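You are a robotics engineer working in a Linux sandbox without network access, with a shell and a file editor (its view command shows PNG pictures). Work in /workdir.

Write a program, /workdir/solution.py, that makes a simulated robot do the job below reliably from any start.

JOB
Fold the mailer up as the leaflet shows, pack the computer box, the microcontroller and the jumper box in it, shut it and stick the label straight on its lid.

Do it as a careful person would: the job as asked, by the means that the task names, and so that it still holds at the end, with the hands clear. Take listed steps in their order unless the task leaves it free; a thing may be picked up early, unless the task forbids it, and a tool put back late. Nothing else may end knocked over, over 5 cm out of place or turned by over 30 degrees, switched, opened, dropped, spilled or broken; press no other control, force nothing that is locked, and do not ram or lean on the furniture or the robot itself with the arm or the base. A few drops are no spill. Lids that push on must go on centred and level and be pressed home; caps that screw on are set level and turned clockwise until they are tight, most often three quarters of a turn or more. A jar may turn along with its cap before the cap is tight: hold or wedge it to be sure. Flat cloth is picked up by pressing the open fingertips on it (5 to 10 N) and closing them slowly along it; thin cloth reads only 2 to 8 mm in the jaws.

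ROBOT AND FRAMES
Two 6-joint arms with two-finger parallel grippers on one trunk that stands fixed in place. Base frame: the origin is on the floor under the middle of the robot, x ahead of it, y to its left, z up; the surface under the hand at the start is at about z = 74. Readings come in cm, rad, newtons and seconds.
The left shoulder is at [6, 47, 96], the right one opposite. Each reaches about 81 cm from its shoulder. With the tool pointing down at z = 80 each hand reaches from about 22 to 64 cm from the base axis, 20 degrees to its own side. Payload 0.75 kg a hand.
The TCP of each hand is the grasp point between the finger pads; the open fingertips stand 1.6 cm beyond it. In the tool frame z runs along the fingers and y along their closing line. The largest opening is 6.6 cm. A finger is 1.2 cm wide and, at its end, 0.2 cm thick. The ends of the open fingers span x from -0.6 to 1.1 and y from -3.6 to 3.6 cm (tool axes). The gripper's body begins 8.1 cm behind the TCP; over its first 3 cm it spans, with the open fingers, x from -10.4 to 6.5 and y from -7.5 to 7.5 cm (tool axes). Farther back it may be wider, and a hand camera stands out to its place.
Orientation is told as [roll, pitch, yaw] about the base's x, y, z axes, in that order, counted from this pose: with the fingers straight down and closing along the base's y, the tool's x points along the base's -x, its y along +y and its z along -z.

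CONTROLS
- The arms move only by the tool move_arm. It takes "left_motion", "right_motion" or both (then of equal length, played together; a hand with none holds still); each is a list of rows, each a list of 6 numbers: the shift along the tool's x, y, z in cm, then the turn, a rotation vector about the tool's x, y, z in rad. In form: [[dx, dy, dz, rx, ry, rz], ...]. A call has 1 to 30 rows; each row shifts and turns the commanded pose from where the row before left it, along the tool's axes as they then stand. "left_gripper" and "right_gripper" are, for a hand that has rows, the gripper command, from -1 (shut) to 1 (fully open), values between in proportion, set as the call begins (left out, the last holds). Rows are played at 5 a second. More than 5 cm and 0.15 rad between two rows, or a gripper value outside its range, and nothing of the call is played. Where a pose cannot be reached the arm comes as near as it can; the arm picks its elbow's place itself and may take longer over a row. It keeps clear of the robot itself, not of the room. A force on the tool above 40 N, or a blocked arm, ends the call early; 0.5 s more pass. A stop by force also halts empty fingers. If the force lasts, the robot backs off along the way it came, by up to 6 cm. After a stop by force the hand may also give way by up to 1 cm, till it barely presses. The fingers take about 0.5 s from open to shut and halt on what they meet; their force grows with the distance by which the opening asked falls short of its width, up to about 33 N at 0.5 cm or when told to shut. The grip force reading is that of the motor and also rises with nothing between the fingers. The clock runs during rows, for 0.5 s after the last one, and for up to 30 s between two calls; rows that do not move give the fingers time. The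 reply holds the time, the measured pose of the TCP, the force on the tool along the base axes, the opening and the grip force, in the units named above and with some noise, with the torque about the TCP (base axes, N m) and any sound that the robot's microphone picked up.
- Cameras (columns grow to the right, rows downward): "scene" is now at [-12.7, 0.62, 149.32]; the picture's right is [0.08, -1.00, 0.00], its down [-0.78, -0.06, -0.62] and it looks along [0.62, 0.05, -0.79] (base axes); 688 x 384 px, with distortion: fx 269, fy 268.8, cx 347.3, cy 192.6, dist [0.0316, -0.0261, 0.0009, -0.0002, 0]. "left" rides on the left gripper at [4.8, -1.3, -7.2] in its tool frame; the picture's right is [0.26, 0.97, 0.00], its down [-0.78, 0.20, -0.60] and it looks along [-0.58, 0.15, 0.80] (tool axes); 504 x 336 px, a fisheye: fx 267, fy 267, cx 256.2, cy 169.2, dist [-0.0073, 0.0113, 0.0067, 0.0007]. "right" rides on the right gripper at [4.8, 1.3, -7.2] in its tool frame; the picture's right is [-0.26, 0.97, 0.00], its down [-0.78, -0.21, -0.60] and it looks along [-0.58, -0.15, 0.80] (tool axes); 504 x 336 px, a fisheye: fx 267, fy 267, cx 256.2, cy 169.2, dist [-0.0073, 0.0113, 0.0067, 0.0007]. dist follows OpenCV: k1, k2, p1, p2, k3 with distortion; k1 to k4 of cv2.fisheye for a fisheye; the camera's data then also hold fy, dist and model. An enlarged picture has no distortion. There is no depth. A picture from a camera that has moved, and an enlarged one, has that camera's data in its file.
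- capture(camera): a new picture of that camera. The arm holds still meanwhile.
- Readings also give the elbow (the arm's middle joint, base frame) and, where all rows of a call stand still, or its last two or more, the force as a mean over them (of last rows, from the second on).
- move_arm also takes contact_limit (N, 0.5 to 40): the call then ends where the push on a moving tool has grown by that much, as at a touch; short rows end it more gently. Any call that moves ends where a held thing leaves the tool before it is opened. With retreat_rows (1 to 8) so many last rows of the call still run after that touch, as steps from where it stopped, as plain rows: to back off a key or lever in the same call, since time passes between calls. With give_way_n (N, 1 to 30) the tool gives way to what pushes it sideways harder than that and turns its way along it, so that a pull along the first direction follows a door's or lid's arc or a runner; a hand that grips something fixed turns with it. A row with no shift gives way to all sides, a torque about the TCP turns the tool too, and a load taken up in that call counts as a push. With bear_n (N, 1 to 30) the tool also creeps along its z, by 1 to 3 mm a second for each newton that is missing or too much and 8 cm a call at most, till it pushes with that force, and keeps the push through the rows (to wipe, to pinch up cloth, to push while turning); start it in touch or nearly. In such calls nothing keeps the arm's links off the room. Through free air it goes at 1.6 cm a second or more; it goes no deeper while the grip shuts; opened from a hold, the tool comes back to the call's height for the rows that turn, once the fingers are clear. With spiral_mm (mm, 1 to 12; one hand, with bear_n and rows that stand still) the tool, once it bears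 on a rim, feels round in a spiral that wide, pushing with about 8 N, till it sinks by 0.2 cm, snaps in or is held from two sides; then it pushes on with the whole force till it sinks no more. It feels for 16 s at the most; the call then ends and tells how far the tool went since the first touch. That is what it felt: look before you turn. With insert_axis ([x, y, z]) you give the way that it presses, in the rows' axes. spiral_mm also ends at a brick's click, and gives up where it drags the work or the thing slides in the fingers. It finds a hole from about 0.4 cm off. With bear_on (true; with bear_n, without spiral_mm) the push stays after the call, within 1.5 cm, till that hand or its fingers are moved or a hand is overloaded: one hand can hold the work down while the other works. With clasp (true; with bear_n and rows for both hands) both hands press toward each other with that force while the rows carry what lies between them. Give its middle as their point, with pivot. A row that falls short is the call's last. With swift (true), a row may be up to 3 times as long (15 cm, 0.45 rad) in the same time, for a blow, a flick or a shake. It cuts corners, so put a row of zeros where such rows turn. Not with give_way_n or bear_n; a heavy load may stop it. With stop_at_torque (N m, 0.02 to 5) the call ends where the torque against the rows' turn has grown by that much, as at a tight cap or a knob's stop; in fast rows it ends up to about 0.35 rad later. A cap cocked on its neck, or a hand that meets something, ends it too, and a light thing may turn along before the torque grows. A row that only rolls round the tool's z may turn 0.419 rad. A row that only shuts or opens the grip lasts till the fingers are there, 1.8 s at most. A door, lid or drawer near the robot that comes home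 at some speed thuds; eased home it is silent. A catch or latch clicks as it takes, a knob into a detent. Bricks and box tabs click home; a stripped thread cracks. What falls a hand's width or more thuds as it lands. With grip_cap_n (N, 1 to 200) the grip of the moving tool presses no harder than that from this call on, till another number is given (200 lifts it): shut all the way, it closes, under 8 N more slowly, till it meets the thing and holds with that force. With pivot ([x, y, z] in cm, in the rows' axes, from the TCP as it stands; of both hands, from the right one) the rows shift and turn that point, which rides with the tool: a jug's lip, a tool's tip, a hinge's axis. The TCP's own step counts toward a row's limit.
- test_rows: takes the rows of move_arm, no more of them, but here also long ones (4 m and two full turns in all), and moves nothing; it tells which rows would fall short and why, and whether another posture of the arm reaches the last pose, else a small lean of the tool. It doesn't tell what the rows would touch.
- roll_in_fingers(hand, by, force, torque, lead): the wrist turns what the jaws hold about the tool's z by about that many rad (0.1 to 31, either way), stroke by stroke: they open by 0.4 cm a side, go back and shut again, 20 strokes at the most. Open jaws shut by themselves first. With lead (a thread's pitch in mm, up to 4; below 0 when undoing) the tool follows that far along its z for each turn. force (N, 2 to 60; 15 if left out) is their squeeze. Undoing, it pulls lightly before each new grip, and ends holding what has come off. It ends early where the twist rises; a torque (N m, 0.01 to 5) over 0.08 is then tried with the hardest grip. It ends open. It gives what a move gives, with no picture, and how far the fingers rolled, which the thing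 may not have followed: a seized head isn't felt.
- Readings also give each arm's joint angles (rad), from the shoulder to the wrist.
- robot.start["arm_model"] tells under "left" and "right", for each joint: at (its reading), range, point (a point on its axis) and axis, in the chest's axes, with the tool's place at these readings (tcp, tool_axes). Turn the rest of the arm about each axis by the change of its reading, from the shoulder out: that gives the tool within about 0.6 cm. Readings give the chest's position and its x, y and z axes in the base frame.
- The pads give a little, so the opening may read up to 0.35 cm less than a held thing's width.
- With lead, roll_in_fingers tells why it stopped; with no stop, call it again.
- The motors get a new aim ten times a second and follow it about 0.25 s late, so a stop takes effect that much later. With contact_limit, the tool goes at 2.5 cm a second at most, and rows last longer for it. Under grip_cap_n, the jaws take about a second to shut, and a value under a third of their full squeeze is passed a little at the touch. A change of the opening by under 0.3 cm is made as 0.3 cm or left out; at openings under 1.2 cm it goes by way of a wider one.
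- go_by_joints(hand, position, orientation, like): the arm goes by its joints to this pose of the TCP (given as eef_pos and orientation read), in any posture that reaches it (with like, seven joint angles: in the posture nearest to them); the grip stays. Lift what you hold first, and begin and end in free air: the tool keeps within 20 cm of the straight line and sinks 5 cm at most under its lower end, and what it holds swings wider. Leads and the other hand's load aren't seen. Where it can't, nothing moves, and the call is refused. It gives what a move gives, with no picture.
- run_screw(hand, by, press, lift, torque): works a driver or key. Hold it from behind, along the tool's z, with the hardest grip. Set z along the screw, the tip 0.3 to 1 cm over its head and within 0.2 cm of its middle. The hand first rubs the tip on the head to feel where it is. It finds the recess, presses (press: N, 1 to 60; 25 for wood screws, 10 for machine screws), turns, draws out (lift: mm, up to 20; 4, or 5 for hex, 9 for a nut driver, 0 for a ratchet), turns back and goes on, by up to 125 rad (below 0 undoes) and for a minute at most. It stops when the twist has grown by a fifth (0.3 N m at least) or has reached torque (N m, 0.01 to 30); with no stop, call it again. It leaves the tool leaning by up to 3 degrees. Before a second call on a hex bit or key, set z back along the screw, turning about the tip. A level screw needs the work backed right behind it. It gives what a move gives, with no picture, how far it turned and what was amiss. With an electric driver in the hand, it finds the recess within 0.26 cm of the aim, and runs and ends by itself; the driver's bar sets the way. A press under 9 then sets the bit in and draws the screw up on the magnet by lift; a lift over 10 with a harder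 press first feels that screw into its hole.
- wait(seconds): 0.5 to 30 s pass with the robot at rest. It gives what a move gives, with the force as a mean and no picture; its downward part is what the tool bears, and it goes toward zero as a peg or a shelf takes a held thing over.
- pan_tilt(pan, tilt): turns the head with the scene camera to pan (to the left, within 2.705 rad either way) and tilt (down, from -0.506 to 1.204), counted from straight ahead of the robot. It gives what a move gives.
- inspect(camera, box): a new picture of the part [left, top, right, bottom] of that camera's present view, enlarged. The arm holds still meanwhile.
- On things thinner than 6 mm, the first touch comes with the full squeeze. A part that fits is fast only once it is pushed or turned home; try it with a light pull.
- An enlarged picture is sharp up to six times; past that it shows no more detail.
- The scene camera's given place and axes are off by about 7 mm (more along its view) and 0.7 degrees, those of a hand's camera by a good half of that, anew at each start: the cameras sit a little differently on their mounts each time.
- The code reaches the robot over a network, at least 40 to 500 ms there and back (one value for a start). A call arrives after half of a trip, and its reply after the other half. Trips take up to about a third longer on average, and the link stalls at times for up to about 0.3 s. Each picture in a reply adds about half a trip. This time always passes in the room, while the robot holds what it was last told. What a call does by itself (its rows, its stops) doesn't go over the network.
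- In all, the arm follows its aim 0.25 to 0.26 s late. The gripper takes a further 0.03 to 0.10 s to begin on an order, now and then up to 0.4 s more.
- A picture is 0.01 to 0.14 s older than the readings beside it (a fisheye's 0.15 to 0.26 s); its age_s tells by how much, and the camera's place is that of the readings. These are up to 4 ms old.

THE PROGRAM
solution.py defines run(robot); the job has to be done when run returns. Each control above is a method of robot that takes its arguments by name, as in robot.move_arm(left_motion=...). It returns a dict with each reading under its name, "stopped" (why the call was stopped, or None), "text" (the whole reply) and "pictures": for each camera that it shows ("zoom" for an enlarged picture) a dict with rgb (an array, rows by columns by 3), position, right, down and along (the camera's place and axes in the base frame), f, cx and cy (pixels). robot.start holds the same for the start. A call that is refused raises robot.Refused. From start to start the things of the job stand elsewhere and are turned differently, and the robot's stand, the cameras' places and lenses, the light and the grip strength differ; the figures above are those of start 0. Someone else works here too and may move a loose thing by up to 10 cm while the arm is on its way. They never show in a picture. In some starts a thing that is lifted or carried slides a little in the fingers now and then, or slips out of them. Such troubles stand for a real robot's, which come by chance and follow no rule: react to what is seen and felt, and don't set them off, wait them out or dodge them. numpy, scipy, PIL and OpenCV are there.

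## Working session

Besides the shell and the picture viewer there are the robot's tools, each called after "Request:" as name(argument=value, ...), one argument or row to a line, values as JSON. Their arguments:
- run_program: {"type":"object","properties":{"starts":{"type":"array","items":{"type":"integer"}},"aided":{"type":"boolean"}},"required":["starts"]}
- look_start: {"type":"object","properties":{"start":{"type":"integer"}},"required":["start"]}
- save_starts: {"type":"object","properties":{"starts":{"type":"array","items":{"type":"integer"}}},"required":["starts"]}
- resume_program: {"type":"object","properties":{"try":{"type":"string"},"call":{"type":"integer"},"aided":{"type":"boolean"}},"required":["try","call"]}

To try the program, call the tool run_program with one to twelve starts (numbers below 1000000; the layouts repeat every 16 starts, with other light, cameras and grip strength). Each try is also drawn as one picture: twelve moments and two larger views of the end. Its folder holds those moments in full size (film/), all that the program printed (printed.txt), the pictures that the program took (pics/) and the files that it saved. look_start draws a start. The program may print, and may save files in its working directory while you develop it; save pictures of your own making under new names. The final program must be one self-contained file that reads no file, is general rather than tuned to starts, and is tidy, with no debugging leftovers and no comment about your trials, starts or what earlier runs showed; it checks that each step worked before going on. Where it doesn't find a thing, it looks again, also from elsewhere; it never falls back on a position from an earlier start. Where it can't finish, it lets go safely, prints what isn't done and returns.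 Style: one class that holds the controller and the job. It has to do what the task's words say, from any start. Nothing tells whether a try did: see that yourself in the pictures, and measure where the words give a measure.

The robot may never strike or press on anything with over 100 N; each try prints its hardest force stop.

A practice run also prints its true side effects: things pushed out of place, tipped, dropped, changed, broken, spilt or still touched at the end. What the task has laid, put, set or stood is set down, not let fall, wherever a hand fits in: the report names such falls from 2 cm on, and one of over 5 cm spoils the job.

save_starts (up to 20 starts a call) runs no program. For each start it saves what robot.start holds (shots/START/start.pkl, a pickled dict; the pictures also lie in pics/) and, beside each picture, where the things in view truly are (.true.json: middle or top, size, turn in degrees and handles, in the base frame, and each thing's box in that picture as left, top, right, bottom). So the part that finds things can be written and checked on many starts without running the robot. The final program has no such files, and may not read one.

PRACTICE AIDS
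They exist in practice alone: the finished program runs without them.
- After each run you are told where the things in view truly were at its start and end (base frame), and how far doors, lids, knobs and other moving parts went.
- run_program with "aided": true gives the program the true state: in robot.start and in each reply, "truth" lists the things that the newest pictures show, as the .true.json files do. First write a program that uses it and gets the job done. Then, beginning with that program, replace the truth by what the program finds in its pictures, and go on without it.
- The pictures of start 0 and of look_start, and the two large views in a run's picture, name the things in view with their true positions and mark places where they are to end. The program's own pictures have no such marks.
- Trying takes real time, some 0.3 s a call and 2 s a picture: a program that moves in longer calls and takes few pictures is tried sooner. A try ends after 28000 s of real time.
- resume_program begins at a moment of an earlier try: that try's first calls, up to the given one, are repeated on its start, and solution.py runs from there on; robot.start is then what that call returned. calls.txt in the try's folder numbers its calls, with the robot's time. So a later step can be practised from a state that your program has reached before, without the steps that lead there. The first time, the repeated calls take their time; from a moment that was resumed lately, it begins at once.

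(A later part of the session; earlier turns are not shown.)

```bash
cd /workdir; cat src/c_see.py src/d_survey.py
```

```text
    # ---- pictures ----

    @staticmethod
    def camera(picture):
        return dict(rgb=picture['rgb'], maps={}, position=vec(*picture['position']), fisheye=picture.get('model') == 'fisheye',
                    axes=np.c_[picture['right'], picture['down'], picture['along']], dist=list(picture.get('dist', [0] * 5)),
                    focus=vec(picture['f'], picture.get('fy', picture['f'])), centre=vec(picture['cx'], picture['cy']))

    def corrected(self, h, q, cam, offset, mount):
        """A hand's camera, moved from where it is read to where the joint offsets and its mount truly put it."""
        (p, R, _, _), (p2, R2, _, _) = self.forward(h, q), self.forward(h, q + offset)
        cam = shifted(cam, np.r_[R @ mount[:3], R @ mount[3:]])
        return shifted(cam, np.r_[p2 - p, rotvec(R2 @ R.T)], p)

    def hand_view(self, h):
        cam = self.camera(self.call('capture', camera=NAME[h])['pictures'][NAME[h]])
        return self.corrected(h, self.joints(h) - self.offset[h], cam, self.offset[h], self.mount[h])

    def aim_head(self, pan, tilt):
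        self.call('pan_tilt', pan=pan, tilt=tilt)
        self.scene = self.camera(self.call('capture', camera='scene')['pictures']['scene'])

    def wide_view(self):
        return shifted(self.camera(self.call('capture', camera='scene')['pictures']['scene']), self.scene_error)

    def scene_view(self, points, margin=0):
        """An enlarged scene picture that holds all these points, with a margin round them."""
        points = np.concatenate([points + vec(x, y, 0) * margin for x in (-1, 1) for y in (-1, 1)])
        pixels, size = project(self.scene, points), vec(*self.scene['rgb'].shape[1::-1])
        half = size / 2 * np.clip((np.ptp(pixels, axis=0) / size).max(), 1 / 6, 1)
        middle = np.clip((pixels.min(0) + pixels.max(0)) / 2, half, size - half)
        box = [int(v) for v in np.r_[middle - half, middle + half]]
        return shifted(self.camera(self.call('inspect', camera='scene', box=box)['pictures']['zoom']), self.scene_error)

    @staticmethod
    def tint(cam, kind):
        """How much of a thing's colour each pixel has, and which pixels are too bright to show a hand."""
        maps = cam['maps']
        if not maps:
            maps['rgb'] = cv2.GaussianBlur(cam['rgb'].astype(np.float32), (0, 0), 0.8)
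            maps['light'] = maps['rgb'].sum(2)
            maps['lit'] = (maps['light'] > 0.3 * np.percentile(maps['light'], 75)).astype(np.float32)
        if kind == 'label':
            return cv2.morphologyEx(maps['rgb'].min(2), cv2.MORPH_CLOSE, np.ones((5, 5))) / 400, np.ones_like(maps['lit'])
        if kind not in maps:
            maps[kind] = maps['rgb'] @ np.float32(TINTS[kind][0]) / (maps['light'] + 30)
        return maps[kind], maps['lit']

    def edges(self, cam, kind, pixels, across, reach):
        """Where a colour ends on lines across an expected edge: the pixels, which were found and which were in plain view."""
        tint, lit = self.tint(cam, kind)
        steps = np.arange(-round(reach) - 3, round(reach) + 3.1, 0.5)
        line = pixels[:, None] + across[:, None] * steps[:, None]
        value, lit = sample(tint, line), sample(lit, line) > 0.5
        drop = (value[:, :-8] + value[:, 2:-6] - value[:, 6:-2] - value[:, 8:]) / 2 * lit[:, 8:] * lit[:, :-8]
        best, inside = drop.argmax(1), ((pixels > 4) & (pixels < vec(*tint.shape[::-1]) - 4)).all(1)
        found = inside & (drop.max(1) > 0.04) & (best > 0) & (best < drop.shape[1] - 1)
        return pixels + across * steps[best + 4][:, None], found, inside & lit.all(1)

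    @staticmethod
    def silhouette(cam, parts, step):
        """Points on the outline that convex parts have together, as weights on their corners; and the outline's direction."""
        points = np.concatenate(parts)
        seen = (points - cam['position']) @ cam['axes']
        flat, pick, rows, hulls, first = seen[:, :2] / seen[:, 2:], np.eye(len(points)), [], [], 0
        for part in parts:
            hull = first + cv2.convexHull(np.float32(1000 * flat[first:first + len(part)]), returnPoints=False).ravel()
            hulls.append((flat[hull], flat[np.roll(hull, -1)] - flat[hull]))
            first += len(part)
            for a, b in zip(hull, np.roll(hull, -1)):
                count = int(np.linalg.norm(points[a] - points[b]) / step)
                rows += [((1 - t) * pick[a] + t * pick[b], pick[b] - pick[a]) for t in (np.arange(count) + 0.5) / max(count, 1)]
        weights, along = map(np.array, zip(*rows))
        at, out = (weights @ seen)[:, :2] / (weights @ seen)[:, 2:], (along @ flat)[:, ::-1] * [1, -1]
        probe = at + out / (np.linalg.norm(out, axis=1)[:, None] + 1e-9) * 0.4 / seen[:, 2].mean()
        free = np.ones(len(at), bool)
        for start, side in hulls:
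            free &= (((probe[:, None] - start) * side[:, ::-1] * [-1, 1]).sum(2) < 0).any(1)
        return weights[free], along[free]

    def fit_shape(self, cam, kind, shape, start, spread, reaches, step=0.4):
        """Fit the values of which `shape` makes convex parts to where a colour ends; also tells the share of outline that agrees."""
        values = start = np.array(start, float)
        for reach in reaches:
            parts = shape(values)
            weights, along = self.silhouette(cam, parts, step)
            points = np.concatenate(parts)
            scale = cam['focus'][0] / np.linalg.norm(points.mean(0) - cam['position'])
            pixels = project(cam, weights @ points)
            across = (project(cam, (weights + 0.01 * along) @ points) - pixels)[:, ::-1] * [1, -1]
            across /= np.linalg.norm(across, axis=1)[:, None] + 1e-9
            target, found, visible = self.edges(cam, kind, pixels, across, max(2, reach * scale))
            if found.sum() < 12:
                return values, 0
            trust = 1 / (1 + np.maximum(0, (weights @ points)[found, 2] - points[:, 2].min() - RIM) / 4)

            def misses(v):
                off = ((project(cam, weights[found] @ np.concatenate(shape(v))) - target[found]) * across[found]).sum(1)
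                return np.r_[trust * off * 10 / scale, (v - start) / spread]

            fit = least_squares(misses, values, loss='cauchy', f_scale=max(1, 3 * reach), x_scale=spread, max_nfev=6)
            values = fit.x
        return values, (np.abs(fit.fun[:len(trust)]) < 1.8).sum() / max((visible | found).sum(), 0.4 * len(found))

    @staticmethod
    def top_view(cam, image, height):
        """A picture as from straight above, true for what lies at this height over the table."""
        pixels = project(cam, np.c_[GRID.reshape(-1, 2), np.full(GRID[..., 0].size, TABLE + height)])
        inside = ((pixels > 0) & (pixels < image.shape[::-1])).all(1)
        return np.float32(sample(image, pixels) * inside).reshape(GRID.shape[:2])

    @staticmethod
    def search(vote, outline, yaws, rim):
        """Where in a top view of votes from -1 to 1 a shape lies best: its score and its place (x, y, yaw)."""
        half, best = int(2 * np.linalg.norm(outline, axis=1).max()) + rim, (0, None)
        vote = cv2.copyMakeBorder(np.float32(vote), half, half, half, half, cv2.BORDER_CONSTANT)
        for yaw in yaws:
            points = (outline @ about('z', yaw)[:2, :2].T * 2 + half)[:, ::-1].round().astype(np.int32)
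            inside = cv2.fillPoly(np.zeros((2 * half + 1,) * 2, np.float32), [points], 1)
            shape = 2 * inside - cv2.dilate(inside, np.ones((2 * rim + 1,) * 2))
            score = cv2.matchTemplate(vote, shape, cv2.TM_CCORR) / np.abs(shape).sum()
            if score.max() > best[0]:
                best = score.max(), vec(*GRID[np.unravel_index(score.argmax(), score.shape)], yaw)
        return best

    @staticmethod
    def outline_samples(step=0.6):
        """Points along the flat blank's outline and the outward normals there."""
        points, normals = [], []
        for a, b in zip(OUTLINE, OUTLINE[1:]):
            length, along = np.linalg.norm(b - a), unit(b - a + 1e-9)
            for d in np.linspace(0.4, length - 0.4, max(0, int((length - 0.4) / step))):
                points.append((*(a + along * d), CARD))
                normals.append((-along[1], along[0], 0))
        return np.array(points), np.array(normals)

    def match_outline(self, cam, place, reach):
        """Find where the card ends beside each point of the blank's outline: (points, pixels, pixel normals)."""
        points, normals = self.outline_samples()
        normals = normals @ about('z', place[2]).T
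        points[((cam['position'] - self.to_world(points, place)) * normals).sum(1) > 0, 2] = 0
        world = self.to_world(points, place)
        pixels = project(cam, world)
        across = (project(cam, world + 0.1 * np.cross(normals, [0, 0, 1])) - pixels)[:, ::-1] * [-1, 1]
        across /= np.linalg.norm(across, axis=1)[:, None] + 1e-9
        across *= np.sign(((project(cam, world + 0.1 * normals) - pixels) * across).sum(1))[:, None]
        pixels, found, _ = self.edges(cam, 'card', pixels, across, reach)
        return points[found], pixels[found], across[found]

    def outline_misses(self, cam, place, matches):
        points, pixels, across = matches
        return ((project(cam, self.to_world(points, place)) - pixels) * across).sum(1)

    def search_blank(self, cam):
        """The flat blank's rough place, from its shape in a top view of the table."""
        brown, lit = (self.top_view(cam, image, 0) for image in self.tint(cam, 'card'))
        light, (x, y) = self.top_view(cam, cam['maps']['light'], 0), GRID.transpose(2, 0, 1)
        lit *= light > 0.5 * np.percentile(light[(np.abs(y) < 55) & (x > 0)], 70)
        grey, card = np.percentile(brown[(lit > 0) & (np.abs(y) < 30) & (x > 0) & (x < 60)], [20, 80])
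        score, place = self.search(np.clip(2 * (brown - grey) / (card - grey) - 1, -1, 1) * lit, OUTLINE, range(-45, 46, 3), 4)
        self.card_levels = grey, card
        return place if score > 0.4 else None

    def fit_blank(self, cam, place):
        """The flat blank's exact place near a rough one, or None."""
        for reach in (14, 7, 3, 3):
            matches = self.match_outline(cam, place, reach)
            if len(matches[0]) < 40:
                return None
            fit = least_squares(lambda p: self.outline_misses(cam, p, matches), place, loss='cauchy', f_scale=reach / 3)
            place = fit.x
        return place if (np.abs(fit.fun) < 2).sum() > 70 else None

    def fit_camera(self, cam):
        """Outline matches in a picture from a camera whose pose is known only to some degrees."""
        brown, lit = self.tint(cam, 'card')
        turns = np.radians(np.mgrid[-9:10:3, -9:10:3, -9:10:3].reshape(3, -1).T)
        points, normals = self.outline_samples(1.5)
        inner, outer = (self.to_world(points + side * normals) for side in (-0.9, 0.9))

        def contrast(turn):
            moved = shifted(cam, np.r_[0, 0, 0, turn])
            a, b = project(moved, inner), project(moved, outer)
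            return (np.clip(sample(brown, a) - sample(brown, b), -0.1, 0.1) * sample(lit, a) * sample(lit, b)).sum()

        tries = []
        for turn in sorted(turns, key=contrast)[-3:]:
            change = np.r_[0, 0, 0, turn]
            for reach in (20, 10, 5, 3):
                matches = self.match_outline(shifted(cam, change), self.place, reach)
                fit = least_squares(lambda c: np.r_[self.outline_misses(shifted(cam, c), self.place, matches), c[:3] / 2, c[3:] * 7],
                                    change, loss='cauchy', f_scale=max(0.7, reach / 5), x_scale=[1, 1, 1, .03, .03, .03], max_nfev=8)
                change = fit.x
            tries.append(tuple(part[np.abs(fit.fun[:-6]) < 2] for part in matches))
        return max(tries, key=lambda matches: len(matches[0]))

    def solve_calibration(self, scene, shots):
        """Fit joint offsets, camera mounts and the blank's place to all pictures. Returns the share of points that fit."""
        spread = np.r_[[0.04] * 6, [0.3] * 3, [0.006] * 3]
        spread = np.r_[spread, spread, [0.5] * 3, [0.008] * 3, 3, 3, 5]
        start = np.r_[np.zeros(30), self.place]

        def cameras(z):
            arm = {LEFT: z[:12], RIGHT: z[12:24]}
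            return [shifted(scene, z[24:30])] + [self.corrected(h, q, cam, arm[h][:6], arm[h][6:]) for h, q, cam in shots]

        def misses(z):
            parts = [self.outline_misses(cam, z[30:], found) for cam, found in zip(cameras(z), matches)]
            return np.concatenate(parts + [2 * (z - start) / spread])

        matches = [self.match_outline(scene, self.place, 4)] + [self.fit_camera(cam) for _, _, cam in shots]
        z = least_squares(misses, start, loss='soft_l1', f_scale=3, x_scale=spread, max_nfev=12).x
        matches = [self.match_outline(cam, z[30:], 5) for cam in cameras(z)]
        fit = least_squares(misses, z, loss='soft_l1', x_scale=spread, max_nfev=8)
        z = fit.x
        for h, part in ((LEFT, z[:12]), (RIGHT, z[12:24])):
            self.goal[h] = self.goal[h][0] + part[:6] - self.offset[h], self.goal[h][1]
            self.offset[h], self.mount[h] = part[:6], part[6:]
        self.scene_error, self.place = z[24:30], z[30:]
        return min((np.abs(self.outline_misses(cam, self.place, found)) < 2.5).sum() / max(len(found[0]), 70)
                   for cam, found in zip(cameras(z), matches))

    # ---- getting to know the scene ----

    def blank_view(self, place):
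        corners = [(x, y, 0) for x in (-14, 31) for y in (-25, 25)]
        return self.scene_view(self.to_world(corners, place))

    def find_blank(self):
        """The flat blank's place and an enlarged picture of it."""
        for pan, tilt in ((0, 0.9), (0.25, 0.8), (-0.25, 1.0)):
            self.aim_head(pan, tilt)
            rough = self.search_blank(shifted(self.scene, self.scene_error))
            if rough is not None:
                view = self.blank_view(rough)
                place = self.fit_blank(view, rough)
                if place is not None:
                    return place, view
        raise Setback('the flat mailer was not found')

    def calibrate(self):
        """Look at the flat blank from several postures and work out where hands and cameras truly are."""
        views = [((0, 13, 14), 0, 0, 0), ((0, 18, 12), -95, 45, -90), ((2, 18, 12), -95, 45, 0), ((4, 14, 14), -90, 15, 90),
                 ((2, 15, 13), -60, 25, 0), ((2, 15, 14), -15, 30, 0)]
        for _ in range(3):
            for h in NAME:
                self.jump(h, vec(30, 30 * h, 100), DOWN)
            self.scene_error = np.zeros(6)
            self.place, scene = self.find_blank()
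            middle, shots = vec(max(self.place[0], 32), np.clip(self.place[1], -8, 8), TABLE), []
            for point, azimuth, tilt, roll in views:
                axes = {h: lean(azimuth * h, tilt, roll * h) for h in NAME}
                targets = {h: self.posture(h, middle + vec(1, h, 1) * point - axes[h] @ TIP, axes[h]) for h in NAME}
                targets = {h: [q] for h, q in targets.items() if q is not None}
                self.swing(targets, rest=1)
                for h in targets:
                    picture = self.call('capture', camera=NAME[h])['pictures'][NAME[h]]
                    shots.append((h, self.joints(h) - self.offset[h], self.camera(picture)))
            if self.solve_calibration(scene, shots) > 0.7:
                return
        raise Setback('the hands could not be calibrated on the blank')

    def find_strip(self):
        """How far the free part of the table reaches to the right, up to the mat, and to the left, up to the card frames."""
        cam, (x, y) = self.wide_view(), GRID.transpose(2, 0, 1)
        lit = self.top_view(cam, self.tint(cam, 'card')[1], 0) * (x > 28) * (x < 53) > 0.9
        green = self.top_view(cam, self.tint(cam, 'mat')[0], 0.6) > TINTS['mat'][1]
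        brown = self.top_view(cam, self.tint(cam, 'card')[0], 1.5) > 0.3 * self.card_levels[0] + 0.7 * self.card_levels[1]
        known = np.zeros(x.shape, np.uint8)
        for outline in [self.to_world(np.c_[OUTLINE, 0 * OUTLINE[:, 0]])] + [corners(*thing)[:4] for thing in self.things.items()]:
            cv2.fillPoly(known, [np.int32(2 * (outline[:, :2] - GRID[0, 0]))[:, ::-1]], 1)
        lit &= cv2.dilate(known, np.ones((9, 9))) == 0
        right = y[0, ((green & lit).sum(0) > 6) & (y[0] < self.place[1] - 15)]
        left = y[0, ((brown & lit).sum(0) > 4) & (y[0] > self.place[1] + 15)]
        self.strip = right.max(initial=-99) + 0.5, left.min(initial=99) - 0.5

    def fit_thing(self, cam, name, pose, reaches=(1.2, 0.6, 0.3, 0.2)):
        """A thing's exact pose near a rough one, or None."""
        values, share = self.fit_shape(cam, name, lambda v: [corners(name, vec(v[0], v[1], pose[2], v[2]))],
                                       pose[[0, 1, 3]], vec(2, 2, 20), reaches, 0.25)
        return vec(values[0], values[1], pose[2], values[2]) if share > 0.55 else None

    def search_thing(self, cam, name, height):
        """A thing's rough pose on the free part of the table, or None."""
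        tint, lit = (self.top_view(cam, image, height + SIZES[name][2] * 0.7) for image in self.tint(cam, name))
        x, y = GRID.transpose(2, 0, 1)
        allowed = (x > 19) & (x < (60 if name == 'label' else 74)) & (y > self.strip[0] - 6) & (y < self.strip[1] + 12)
        if name == 'label':
            vote = np.interp(tint, np.percentile(tint[allowed], [10, 99.5]), [-1, 1])
        else:
            vote = np.clip((tint - TINTS[name][1]) / 0.04, -1, 1) * lit
            vote[self.top_view(cam, self.tint(cam, 'mat')[0], 0.6) > 0.09 + 0.05 * (name == 'jumper box')] = -1
        yaws = range(-130, -49, 5) if name == 'label' else range(-90, 90, 9)
        score, place = self.search(np.where(allowed, vote, -1), corners(name, np.zeros(4))[:4, :2], yaws, 2)
        return vec(place[0], place[1], TABLE + height, place[2]) if score > 0.3 else None

    def views(self):
        """Pictures of the table: from the head, again with the hands farther out, then from each hand."""
        yield self.wide_view()
        for h in NAME:
            self.park(h, 40)
        yield self.wide_view()
        for h in NAME:
            self.travel(h, (vec(38, self.place[1] + 19 * h, TABLE + 27), lean(0, 25, 180)), 6.6)
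            yield self.hand_view(h)
            self.park(h)

    def find(self, name):
        """Find one of the goods, or the label and with it its feeder."""
        for cam in self.views():
            pose = self.search_thing(cam, name, SIZES['feeder'][2] if name == 'label' else 0)
            if pose is not None:
                pose = self.fit_thing(cam if cam['fisheye'] else self.scene_view(corners(name, pose), 4), name, pose)
            if pose is not None:
                self.things[name] = pose
                if name == 'label':
                    self.things['feeder'] = vec(pose[0] - 6 * sind(pose[3]), pose[1] + 6 * cosd(pose[3]), TABLE, pose[3] + 90)
                return pose
        raise Setback(f'the {name} was not found')

    def overlap(self, cam, vote, place, angles, slack=0):
        """How well the mailer's shape covers what looks like card when shifted by up to `slack` cells, and that shift."""
        mask = np.zeros(vote.shape, np.float32)
        for slab in slabs(angles):
            hull = cv2.convexHull(np.int32(4 * project(cam, self.to_world(slab, place)) - 6))
            cv2.fillConvexPoly(mask, hull, 1, shift=4)
        shape = 1.5 * mask - 0.5 * cv2.dilate(mask, np.ones((7, 7)))
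        score = cv2.matchTemplate(cv2.copyMakeBorder(vote, *[slack] * 4, cv2.BORDER_CONSTANT), shape, cv2.TM_CCORR)
        return score.max(), 4 * (vec(*np.unravel_index(score.argmax(), score.shape)[::-1]) - slack)

    def fit_mailer(self, cam, doubtful):
        """The part-folded mailer's place and crease angles in a picture, and the share of its outline that agrees."""
        (brown, lit), (grey, card) = self.tint(cam, 'card'), self.card_levels
        vote = np.float32(np.clip(4 * (brown - grey) / (card - grey) - 2, -1, 1) * lit)
        vote, place, angles = cv2.resize(vote, None, fx=0.25, fy=0.25, interpolation=cv2.INTER_AREA), self.place, dict(self.angles)
        for turns in (range(-24, 25, 4), range(-3, 4, 2)):
            tries = [(*self.overlap(cam, vote, place + (0, 0, turn), angles, 24), turn) for turn in turns]
            _, shift, turn = max(tries, key=lambda found: found[0])
            origin, *ends = project(cam, self.to_world((0, 0, 3), place) + np.eye(3)[[2, 0, 1]] * [1, 1, 0])
            place = place + (*np.linalg.solve((ends - origin).T, shift), turn)
            for panel, (low, high) in doubtful.items():
                angles[panel] = max(np.linspace(low, high, 1 + int((high - low) / 5)), key=lambda angle: self.overlap(
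                    cam, vote, place, {**angles, panel: angle})[0] - 0.05 * abs(angle - self.angles.get(panel, 0)))
        loose = self.loose_creases(doubtful)

        def shape(v):
            return [self.to_world(slab, v[:3]) for slab in slabs({**angles, **dict(zip(loose, v[3:]))})]

        values, share = self.fit_shape(cam, 'card', shape, [*place, *(angles.get(panel, 0) for panel in loose)],
                                       vec(2, 2, 8, *[3] * len(loose)), (1.2, 0.6, 0.3), 0.6)
        return values[:3], {**angles, **dict(zip(loose, values[3:]))}, share

    def loose_creases(self, doubtful):
        """The creases whose angles are to be read from a picture: the doubtful ones and those that the tall parts stand on."""
        return list(dict.fromkeys([*doubtful, *([('wall', BACK), 'lid'] if self.angles.get(('wall', BACK)) else [])]))

    def locate(self, doubtful=None):
        """See where the mailer is now. Creases named with a range of angles are looked for all over that range."""
        for margin in (3, 11, 4, 16, 4):
            view = self.scene_view(self.to_world(np.concatenate(slabs(self.angles))), margin)
            place, angles, share = self.fit_mailer(view, doubtful or {})
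            moved = np.linalg.norm(place[:2] - self.place[:2])
            if share > 0.4 or margin > 10:
                self.place = place
            if share > 0.55 and margin < 10 and moved < 4:
                self.angles = angles
                return
        raise Setback('the mailer was lost from sight')
```

```bash
cd /workdir; cat src/e_place.py src/f_fold.py
```

```text
    # ---- making room ----

    def choose_work_place(self):
        """Where the flat mailer leaves the hands room between the feeder, the frames and the robot."""
        x, y = self.things['label'][:2]
        self.work_place = vec(np.interp(x, [42, 47], [33.4, 34.2]), np.clip(min(y + 27.5, self.strip[1] - 25.3), -6, 12.5), -6)

    @staticmethod
    def distances(outlines):
        """A top view that tells each cell's distance from the nearest of these outlines."""
        free = np.ones(GRID.shape[:2], np.uint8)
        for outline in outlines:
            cv2.fillPoly(free, [np.int32(np.round(2 * (outline[:, :2] - GRID[0, 0])))[:, ::-1]], 0)
        return cv2.distanceTransform(free, cv2.DIST_L2, 5) / 2

    def parking_spot(self, name):
        """Where to put one of the goods that lies in the way of the folding; None if it can stay."""
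        def gap(distances, pose, grow=0):
            points = np.mgrid[-1:1:7j, -1:1:5j, 0:1].reshape(3, -1).T * (vec(*SIZES[name]) / 2 + (0, grow, 0))
            cells = 2 * ((points @ about('z', pose[3]).T + pose[:3])[:, :2] - GRID[0, 0])
            return sample(distances, cells[:, ::-1]).min()

        blank, here = np.c_[OUTLINE, 0 * OUTLINE[:, 0]], self.things[name]
        swept = [self.to_world(blank, place) for place in np.linspace(self.place, self.work_place, 5)]
        busy = swept[1:] + [self.to_world([(x0, y0, 0), (x1, y0, 0), (x1, y1, 0), (x0, y1, 0)], self.work_place)
                            for x0, x1, y0, y1 in HAND_ROOM]
        if gap(self.distances(busy), here) > 0.4:
            return None
        right, left = self.strip
        walls = [np.array([(x0, y0), (x1, y0), (x1, y1), (x0, y1)]) for x0, x1, y0, y1 in
                 ((0, 84, -69, max(right, -69)), (0, 53, min(left, 69), 69), (0, 22.5, -69, 69), (self.things['label'][0] + 20.5, 84, -69, 69))]
        busy, others = self.distances(busy + swept[:1]), self.distances(walls + [corners(*t)[:4] for t in self.things.items() if t[0] != name])
        spots = [vec(here[0] + x, here[1] + y, TABLE, yaw) for x in range(-16, 17) for y in range(-16, 17)
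                 for yaw in (here[3], self.work_place[2], self.work_place[2] - 90 * np.sign(here[1] - self.place[1]))]
        spots.sort(key=lambda spot: np.linalg.norm(spot[:2] - here[:2]) + 1.5 * (spot[3] != here[3]))
        return next((spot for spot in spots if gap(busy, spot) > 1.2 and gap(others, spot, 1.2) > 0.7), None)

    def shift_mailer(self):
        """Slide the mailer to the work place, one hand pressing on each of its sides."""
        start = self.place

        def at(h, up, force=0):
            if self.angles.get(('top', h), 0) > 75:
                return self.way((-0.5, 7.9 * h, RIM + 0.3 + up), lean(-90 * h, 50, -90 * h), -force * UP)
            return self.way((np.clip(32 - start[0], 0, 4), 11.5 * h, CARD + 0.2 + up), lean(-90 * h, 30, -90 * h), -force * UP)

        for h in NAME:
            self.travel(h, at(h, 4), 0)
        self.move({h: [at(h, 1), at(h, 0, 3), at(h, 0, 6)] for h in NAME}, speed=5, rest=1)
        ways = {h: [] for h in NAME}
        for self.place in np.linspace(start, self.work_place + np.r_[0.4 * unit(self.work_place[:2] - start[:2]), 0], 5)[1:]:
            for h in NAME:
                ways[h].append(at(h, 0, 6))
        self.move(ways, speed=4, rest=2)
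        self.move({h: [at(h, 0), at(h, 4)] for h in NAME})

    def settle(self, doubtful=None, slack=1):
        """Take the hands away, look at the mailer and slide it back to the work place if it has strayed."""
        for attempt in range(4):
            for h in NAME:
                self.park(h)
            self.locate(doubtful)
            if attempt == 3 or (np.abs(self.place - self.work_place) < slack * vec(0.9, 1.3, 3)).all():
                return
            self.shift_mailer()

    # ---- folding ----

    def prise(self, h, x, edge, length, top, steps):
        """Lift a flat flap by the friction of one fingertip against its cut edge. Returns the table's height as felt."""
        out, by, R = vec(0, h, 0), vec(0.35, 3.45 * h, 1.5), lean(-90 * h, 8, -90 * h)
        rim = vec(x, edge * h, 0)
        self.travel(h, self.way(rim + 1.2 * out + 3 * UP, R, by=by), 6.6)
        self.move({h: [self.way(rim + 0.8 * out + 0.5 * UP, R, by=by), self.way(rim + 0.8 * out, R, -3 * UP, by)]}, speed=5, rest=1)
        table = float(np.clip(self.tip(h, by)[2], -0.4, 0.5))

        def at(angle, squeeze=0, down=0, gap=0):
            spoke = cosd(angle) * out + sind(angle) * UP
            return self.way(rim - length * out + (length + gap) * spoke + table * UP, R, -squeeze * spoke - down * UP, by)

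        self.move({h: [at(0, *forces) for forces in ((4, 3), (6, 2.5), (8, 2), (10, 2), (10, 2), (10, 2))]}, speed=4)
        self.move({h: [at(a, np.interp(a, [30, top], [10, 6])) for a in np.linspace(0, top, steps)]}, speed=5)
        self.move({h: [at(top), at(top, gap=2)]}, speed=10)
        return table

    def lift_ear(self, end):
        """Bend a left ear up a little, so that a finger gets under it."""
        self.pin(RIGHT, [((8 if end == BACK else -6, -3), lean(90, tilt, 90)) for tilt in (25, 15, 35, 45)], 0.5, 17)
        self.lean_on({RIGHT: vec(0, 3, -17)})
        table = self.prise(LEFT, 8.3 if end == BACK else -7.6, 13.65, 5.15, 55, 17)
        self.angles['ear', end, LEFT] = 25
        self.unpin(RIGHT)
        return table

    def raise_wall(self, end, table):
        """Take an end wall by its left ear and bend it so far over that it springs back to upright.

        Returns False, with nothing bent, if the fingers miss the ear."""
        if end == BACK:
            self.pin(RIGHT, [((x, -5), lean(azimuth, 41, 180)) for x in (-2.5, -1.7) for azimuth in (77, 84, 91, 98)], 4.5, 16)
            keys = [(0, 48, 0), (30, 42, 10), (55, 30, 20), (75, 10, 28), (88, -8, 30), (112, -25, 30), (150, -30, 30)]
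        else:
            self.pin(RIGHT, [((2.6, y), lean(0, 14, 180)) for y in (-4.5, -7, -9.5, -12)], 5, 16)
            keys = [(0, 48, -15), (30, 48, 5), (55, 34, 28), (75, 14, 42), (88, -4, 45), (100, -8, 45), (124, -24, 42), (150, -32, 40)]
        keys = np.array(keys, float).T

        def at(wall, along=0, inward=0):
            ear, slant = np.interp(wall, keys[0], keys[1]), np.interp(wall, keys[0], keys[2])
            R = about('y', -end * wall) @ about('x', ear) @ about('z', -end * slant) @ lean(-90, 90, -90)
            point = folded(('ear', end, LEFT), (10.3 * end, 9.9, CARD / 2), {('wall', end): wall, ('ear', end, LEFT): ear})
            push = along * vec(-end * sind(wall), 0, cosd(wall)) - inward * vec(end * cosd(wall), 0, sind(wall))
            return self.way(point + table * UP, R, push, vec(0.35, 0, 1.5))

        def under(y, z, width=4.4):
            R = about('x', keys[1, 0]) @ about('z', -end * keys[2, 0]) @ lean(-90, 90, -90)
            return self.way((10.1 * end, y, table + z), R, by=vec(0.35, width / 2, 1.5))

        self.travel(LEFT, under(15.2, 3.5), 4.4, bend=-end)
        self.move({LEFT: [under(14.6, 0.75), under(12, 0.75), under(9.9, 0.8)]}, speed=5)
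        self.move({LEFT: under(9.7, 1.0, 2.2)}, speed=4, grip={LEFT: 2.2})
        self.move({LEFT: at(0)}, speed=2, rest=2, grip={LEFT: 0}, grip_cap_n=25)
        if self.width(LEFT) < 0.08:
            self.move({LEFT: [under(11, 1.5), under(15.2, 3.5)]}, grip={LEFT: 4.4}, grip_cap_n=200)
            self.unpin(RIGHT)
            return False
        self.move({LEFT: [at(*step) for step in ((10, 1), (20, 2), (30, 2.3), (42, 2.6), (55, 3), (65, 3.3, 1), (75, 3.6, 2),
                                                 (82, 3.9, 3), (88, 4.1, 4), (100, 4.7, 7), (110, 5.3, 10))]}, speed=4, rest=1)
        self.unpin(RIGHT, vec(0, 0, 1.5), vec(0, -13, 5))
        self.move({LEFT: [at(124, 6.5, 8.5), at(135, 8.5, 8), at(148, 11, 7)]}, speed=4, rest=1)
        self.call('wait', seconds=15)
        self.move({LEFT: [at(*step) for step in ((135, 4.5, 6), (124, 3, 6), (112, 2.2, 6), (100, 1.2, 5), (88, 0.3, 2), (86,))]}, speed=8)
        self.move({LEFT: at(86)}, grip={LEFT: 3}, rest=1, grip_cap_n=200)
        self.move({LEFT: self.goal_way(LEFT, -7 * at(86)[1][:, 2])})
        self.angles.update({('wall', end): 86, ('ear', end, LEFT): 0})
        return True

    def hold_floor(self, h):
        self.pin(h, [((-2, 4.4 * h), lean(-90 * h, tilt, 180)) for tilt in (0, 10, 18)], 0, 14)

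    def fold_ear(self, h, end):
        """Push an ear in, so far that it springs back to square."""
        panel, by = ('ear', end, h), vec(-0.15 if end == BACK else 0.9, 0, 1.6)
        first = min(self.angles.get(panel, 0) - 5, 40)

        def at(angle, swing, force=1, reach=3.7, gap=0.2):
            early = np.interp(angle, [0, 80], [1, 0])
            steep = early if end == FRONT else 0

            def point(gap, angle):
                return folded(panel, (end * (7.57 + 2 * steep), (8.5 + reach) * h, -gap), {**self.angles, panel: angle})

            lead = angle + np.interp(angle, [90, 140], [0, 25])
            push = force * np.interp(angle, [0, 60, 125, 146], [0, 1.2, 2, 4.5]) * (point(0, lead) - point(1, lead))
            tilt = np.interp(angle, [0, 80, 125], [43, 45, 50] if end == BACK else [8, 50, 50])
            return self.way(point(gap + 0.8 * steep, angle), lean((swing * early - 90) * h, tilt, -90 * h), push, by)

        def ways(swing):
            entry = at(first, swing, 0, 3.7, 1.9 + 0.7 * h + swing / 40 if end == BACK else 2.0)
            away = 4 * UP if end == FRONT else -4.5 * entry[1][:, 2] * [1, 1, 0]
            return [(entry[0] + away, *entry[1:]), entry] + [at(a, swing) for a in np.linspace(first, 146, 11)]

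        options = [ways(swing) for swing in ((0, 12, 24, 36, 46) if end == BACK else (0,))]
        best = options[self.choose(h, options, margin=1.2)]
        self.travel(h, best[0], 0)
        self.move({h: best[1]})
        self.move({h: best[2:]}, speed=6, rest=1)
        self.call('wait', seconds=10)
        self.move({h: [at(a, 0, 0) for a in (120, 95, 80)] + [at(80, 0, 0, 4.5, 3)]}, speed=10)
        self.angles[panel] = 90

    def raise_side(self, h):
        """Get a finger under a side panel and stand its outer wall up."""
        table = self.prise(h, 0, 21.95, 6.5, 80, 22)
        self.angles.update({('top', h): 5, ('inner', h): 30})
        by, R = vec(0.35, 3.4 * h, 1.5), lean(-90 * h, 50, -90 * h)

        def at(outer, tilt, force=2.2, gap=0.1, along=1.4):
            angles = {('outer', h): outer, ('top', h): 7, ('inner', h): 30}
            return self.way(folded(('inner', h), (0, (15.83 + along) * h, -gap), angles), lean(-90 * h, tilt, -90 * h),
                            force * vec(0, -h * sind(outer + 15), cosd(outer + 15)), by)

        self.travel(h, self.way((0, 24 * h, 4.5), R, by=by), 6.6)
        self.move({h: [self.way((0, y * h, table + z), R, by=by) for y, z in ((23.2, 1.9), (21.5, 0.9), (17.4, 0.65))]}, speed=6)
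        self.move({h: [at(*step) for step in ((5, 50), (15, 48), (30, 42), (45, 34), (60, 26), (75, 18), (88, 12))]}, speed=5, rest=1)
        self.move({h: [at(70, 18, 0), at(50, 22, 0, 0.3), at(35, 22, 0, 0.6), at(35, 22, 0, 1.5, 8)]}, speed=9)
        self.angles['outer', h] = 40

    def wall_point(self, end, angle, height, y, gap):
        return folded(('wall', end), (end * (5.67 + height), y, CARD / 2 - gap), {('wall', end): angle})

    def right_walls(self, h):
        """Push both end walls upright again, which the ears have levered outward."""
        def front(angle, height=5.0, force=0):
            return self.way(self.wall_point(FRONT, angle, height, 5 * h, 0.9), lean(-90 * h, 10, -90 * h), (force, 0, 0))

        def back(angle, y=10.5, gap=0.75):
            return self.way(self.wall_point(BACK, angle, 11.3, y * h, gap), lean(-90 * h, 55, -90 * h))

        self.travel(h, front(50, 9.5), 0)
        self.move({h: front(50, 6)})
        self.move({h: [front(70), front(94, force=2)]}, speed=5, rest=2)
        self.move({h: [front(60, 6), front(60, 10)]})
        self.travel(h, back(62, 16, 1.5))
        self.move({h: back(62, 10.5, 1.5)})
        self.move({h: [back(75), back(88), back(99)]}, speed=6, rest=2)
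        self.move({h: [back(85), back(72), back(72, 17)]})

    def roll_side(self, h):
        """Roll a raised side over the ears, pinch it flat and press its tabs into the slots. Returns whether both clicked."""
        x, clicks = -1, self.clicks

        def at(outer, top, inner, along=1.2, force=0, tilt=55, twist=0, width=5.4, gap=0.1, inward=0):
            angles = {('outer', h): outer, ('top', h): top, ('inner', h): inner}
            point, deeper = (folded(('inner', h), (x, (15.83 + along) * h, z), angles) for z in (-gap, 1 - gap))
            normal = (deeper - point) * [1, (deeper - point)[1] * h < 0, 1]
            return self.way(point, lean(-90 * h, tilt, -90 * h) @ about('y', twist), force * normal - vec(0, h * inward, 0),
                            vec(0.35, -h * width / 2, 1.5))

        def astride(z, force=0, y=8.5, tilt=0):
            return self.way((x, y * h, z), lean(-90 * h, tilt, -90 * h) @ about('y', -25), -force * UP, vec(0.35, 0, 1.5))

        self.travel(h, at(40, 4, 30, 8, tilt=40, gap=4), 5.4)
        self.move({h: at(40, 4, 28, gap=1.5)})
        self.move({h: [at(48, 4, 30, force=1), at(62, 5, 32, force=1.5), at(76, 6, 33, force=2), at(90, 8, 35, force=3)]}, speed=5, rest=1)
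        self.move({h: [at(90, 15, 42, force=7), at(90, 28, 48, force=11), at(90, 45, 52, force=13, inward=1),
                       at(90, 62, 54, force=13, tilt=45, inward=1)]}, speed=1.5, rest=2)
        self.move({h: at(90, 55, 45, tilt=45, gap=0.4, inward=1.5)}, speed=4)
        widths = [4.8, 5.0, 5.0, 4.3, 3.0, 1.8]
        ways = [at(90, 55, 48, 3, 0, 35, -12, 4.8, 0.3, 2), at(90, 62, 55, 3.7, 3, 29, -15, 5.0, 0, 2),
                at(90, 72, 60, 4.6, 3, 21, -21, 5.0, 0, 2), at(90, 80, 66, 5.3, 3, 11, -25, 4.3, 0, 2),
                astride(1.8, y=7.6, tilt=4), astride(1.9, -1, 8.2)]
        for q, way, width in zip(self.past_straight_wrist(h, ways), ways, widths):
            self.glide(h, q, way[2], grip={h: width}, grip_cap_n=12)
        for _ in range(3):
            self.move({h: astride(2.0, -2)}, rest=4, grip={h: 0}, grip_cap_n=12)
            self.move({h: astride(2.0)}, rest=2, grip={h: 0}, grip_cap_n=200)
            if self.width(h) < 1.15:
                self.move({h: [astride(1.9, 12), astride(1.7, 19)]}, speed=1, rest=3)
            self.move({h: astride(2.0)})
            if self.clicks - clicks >= 2:
                break
            self.move({h: astride(2.0)}, grip={h: self.width(h) + 0.7})
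        self.move({h: astride(2.0)}, grip={h: 2.5}, rest=2)
        self.move({h: astride(8.5)})
        locked = self.clicks - clicks >= 2
        self.angles.update({('outer', h): 90, ('top', h): 90, ('inner', h): 90} if locked else
                           {('outer', h): 52, ('top', h): 50, ('inner', h): 58})
        return locked

    def seat_side(self, h):
        """Press the top of a locked side wall level."""
        def at(z, force=0):
            return self.way((-1, 8.1 * h, z), lean(-90 * h, 0, -90 * h) @ about('y', -25), -force * UP, vec(0.35, 0, 1.6))

        self.move({h: at(8.5)}, grip={h: 0}, rest=2)
        self.move({h: [at(7.3), at(6.9, 3), at(6.8, 14)]}, speed=3, rest=2)
        self.move({h: [at(6.9), at(9)]})
```

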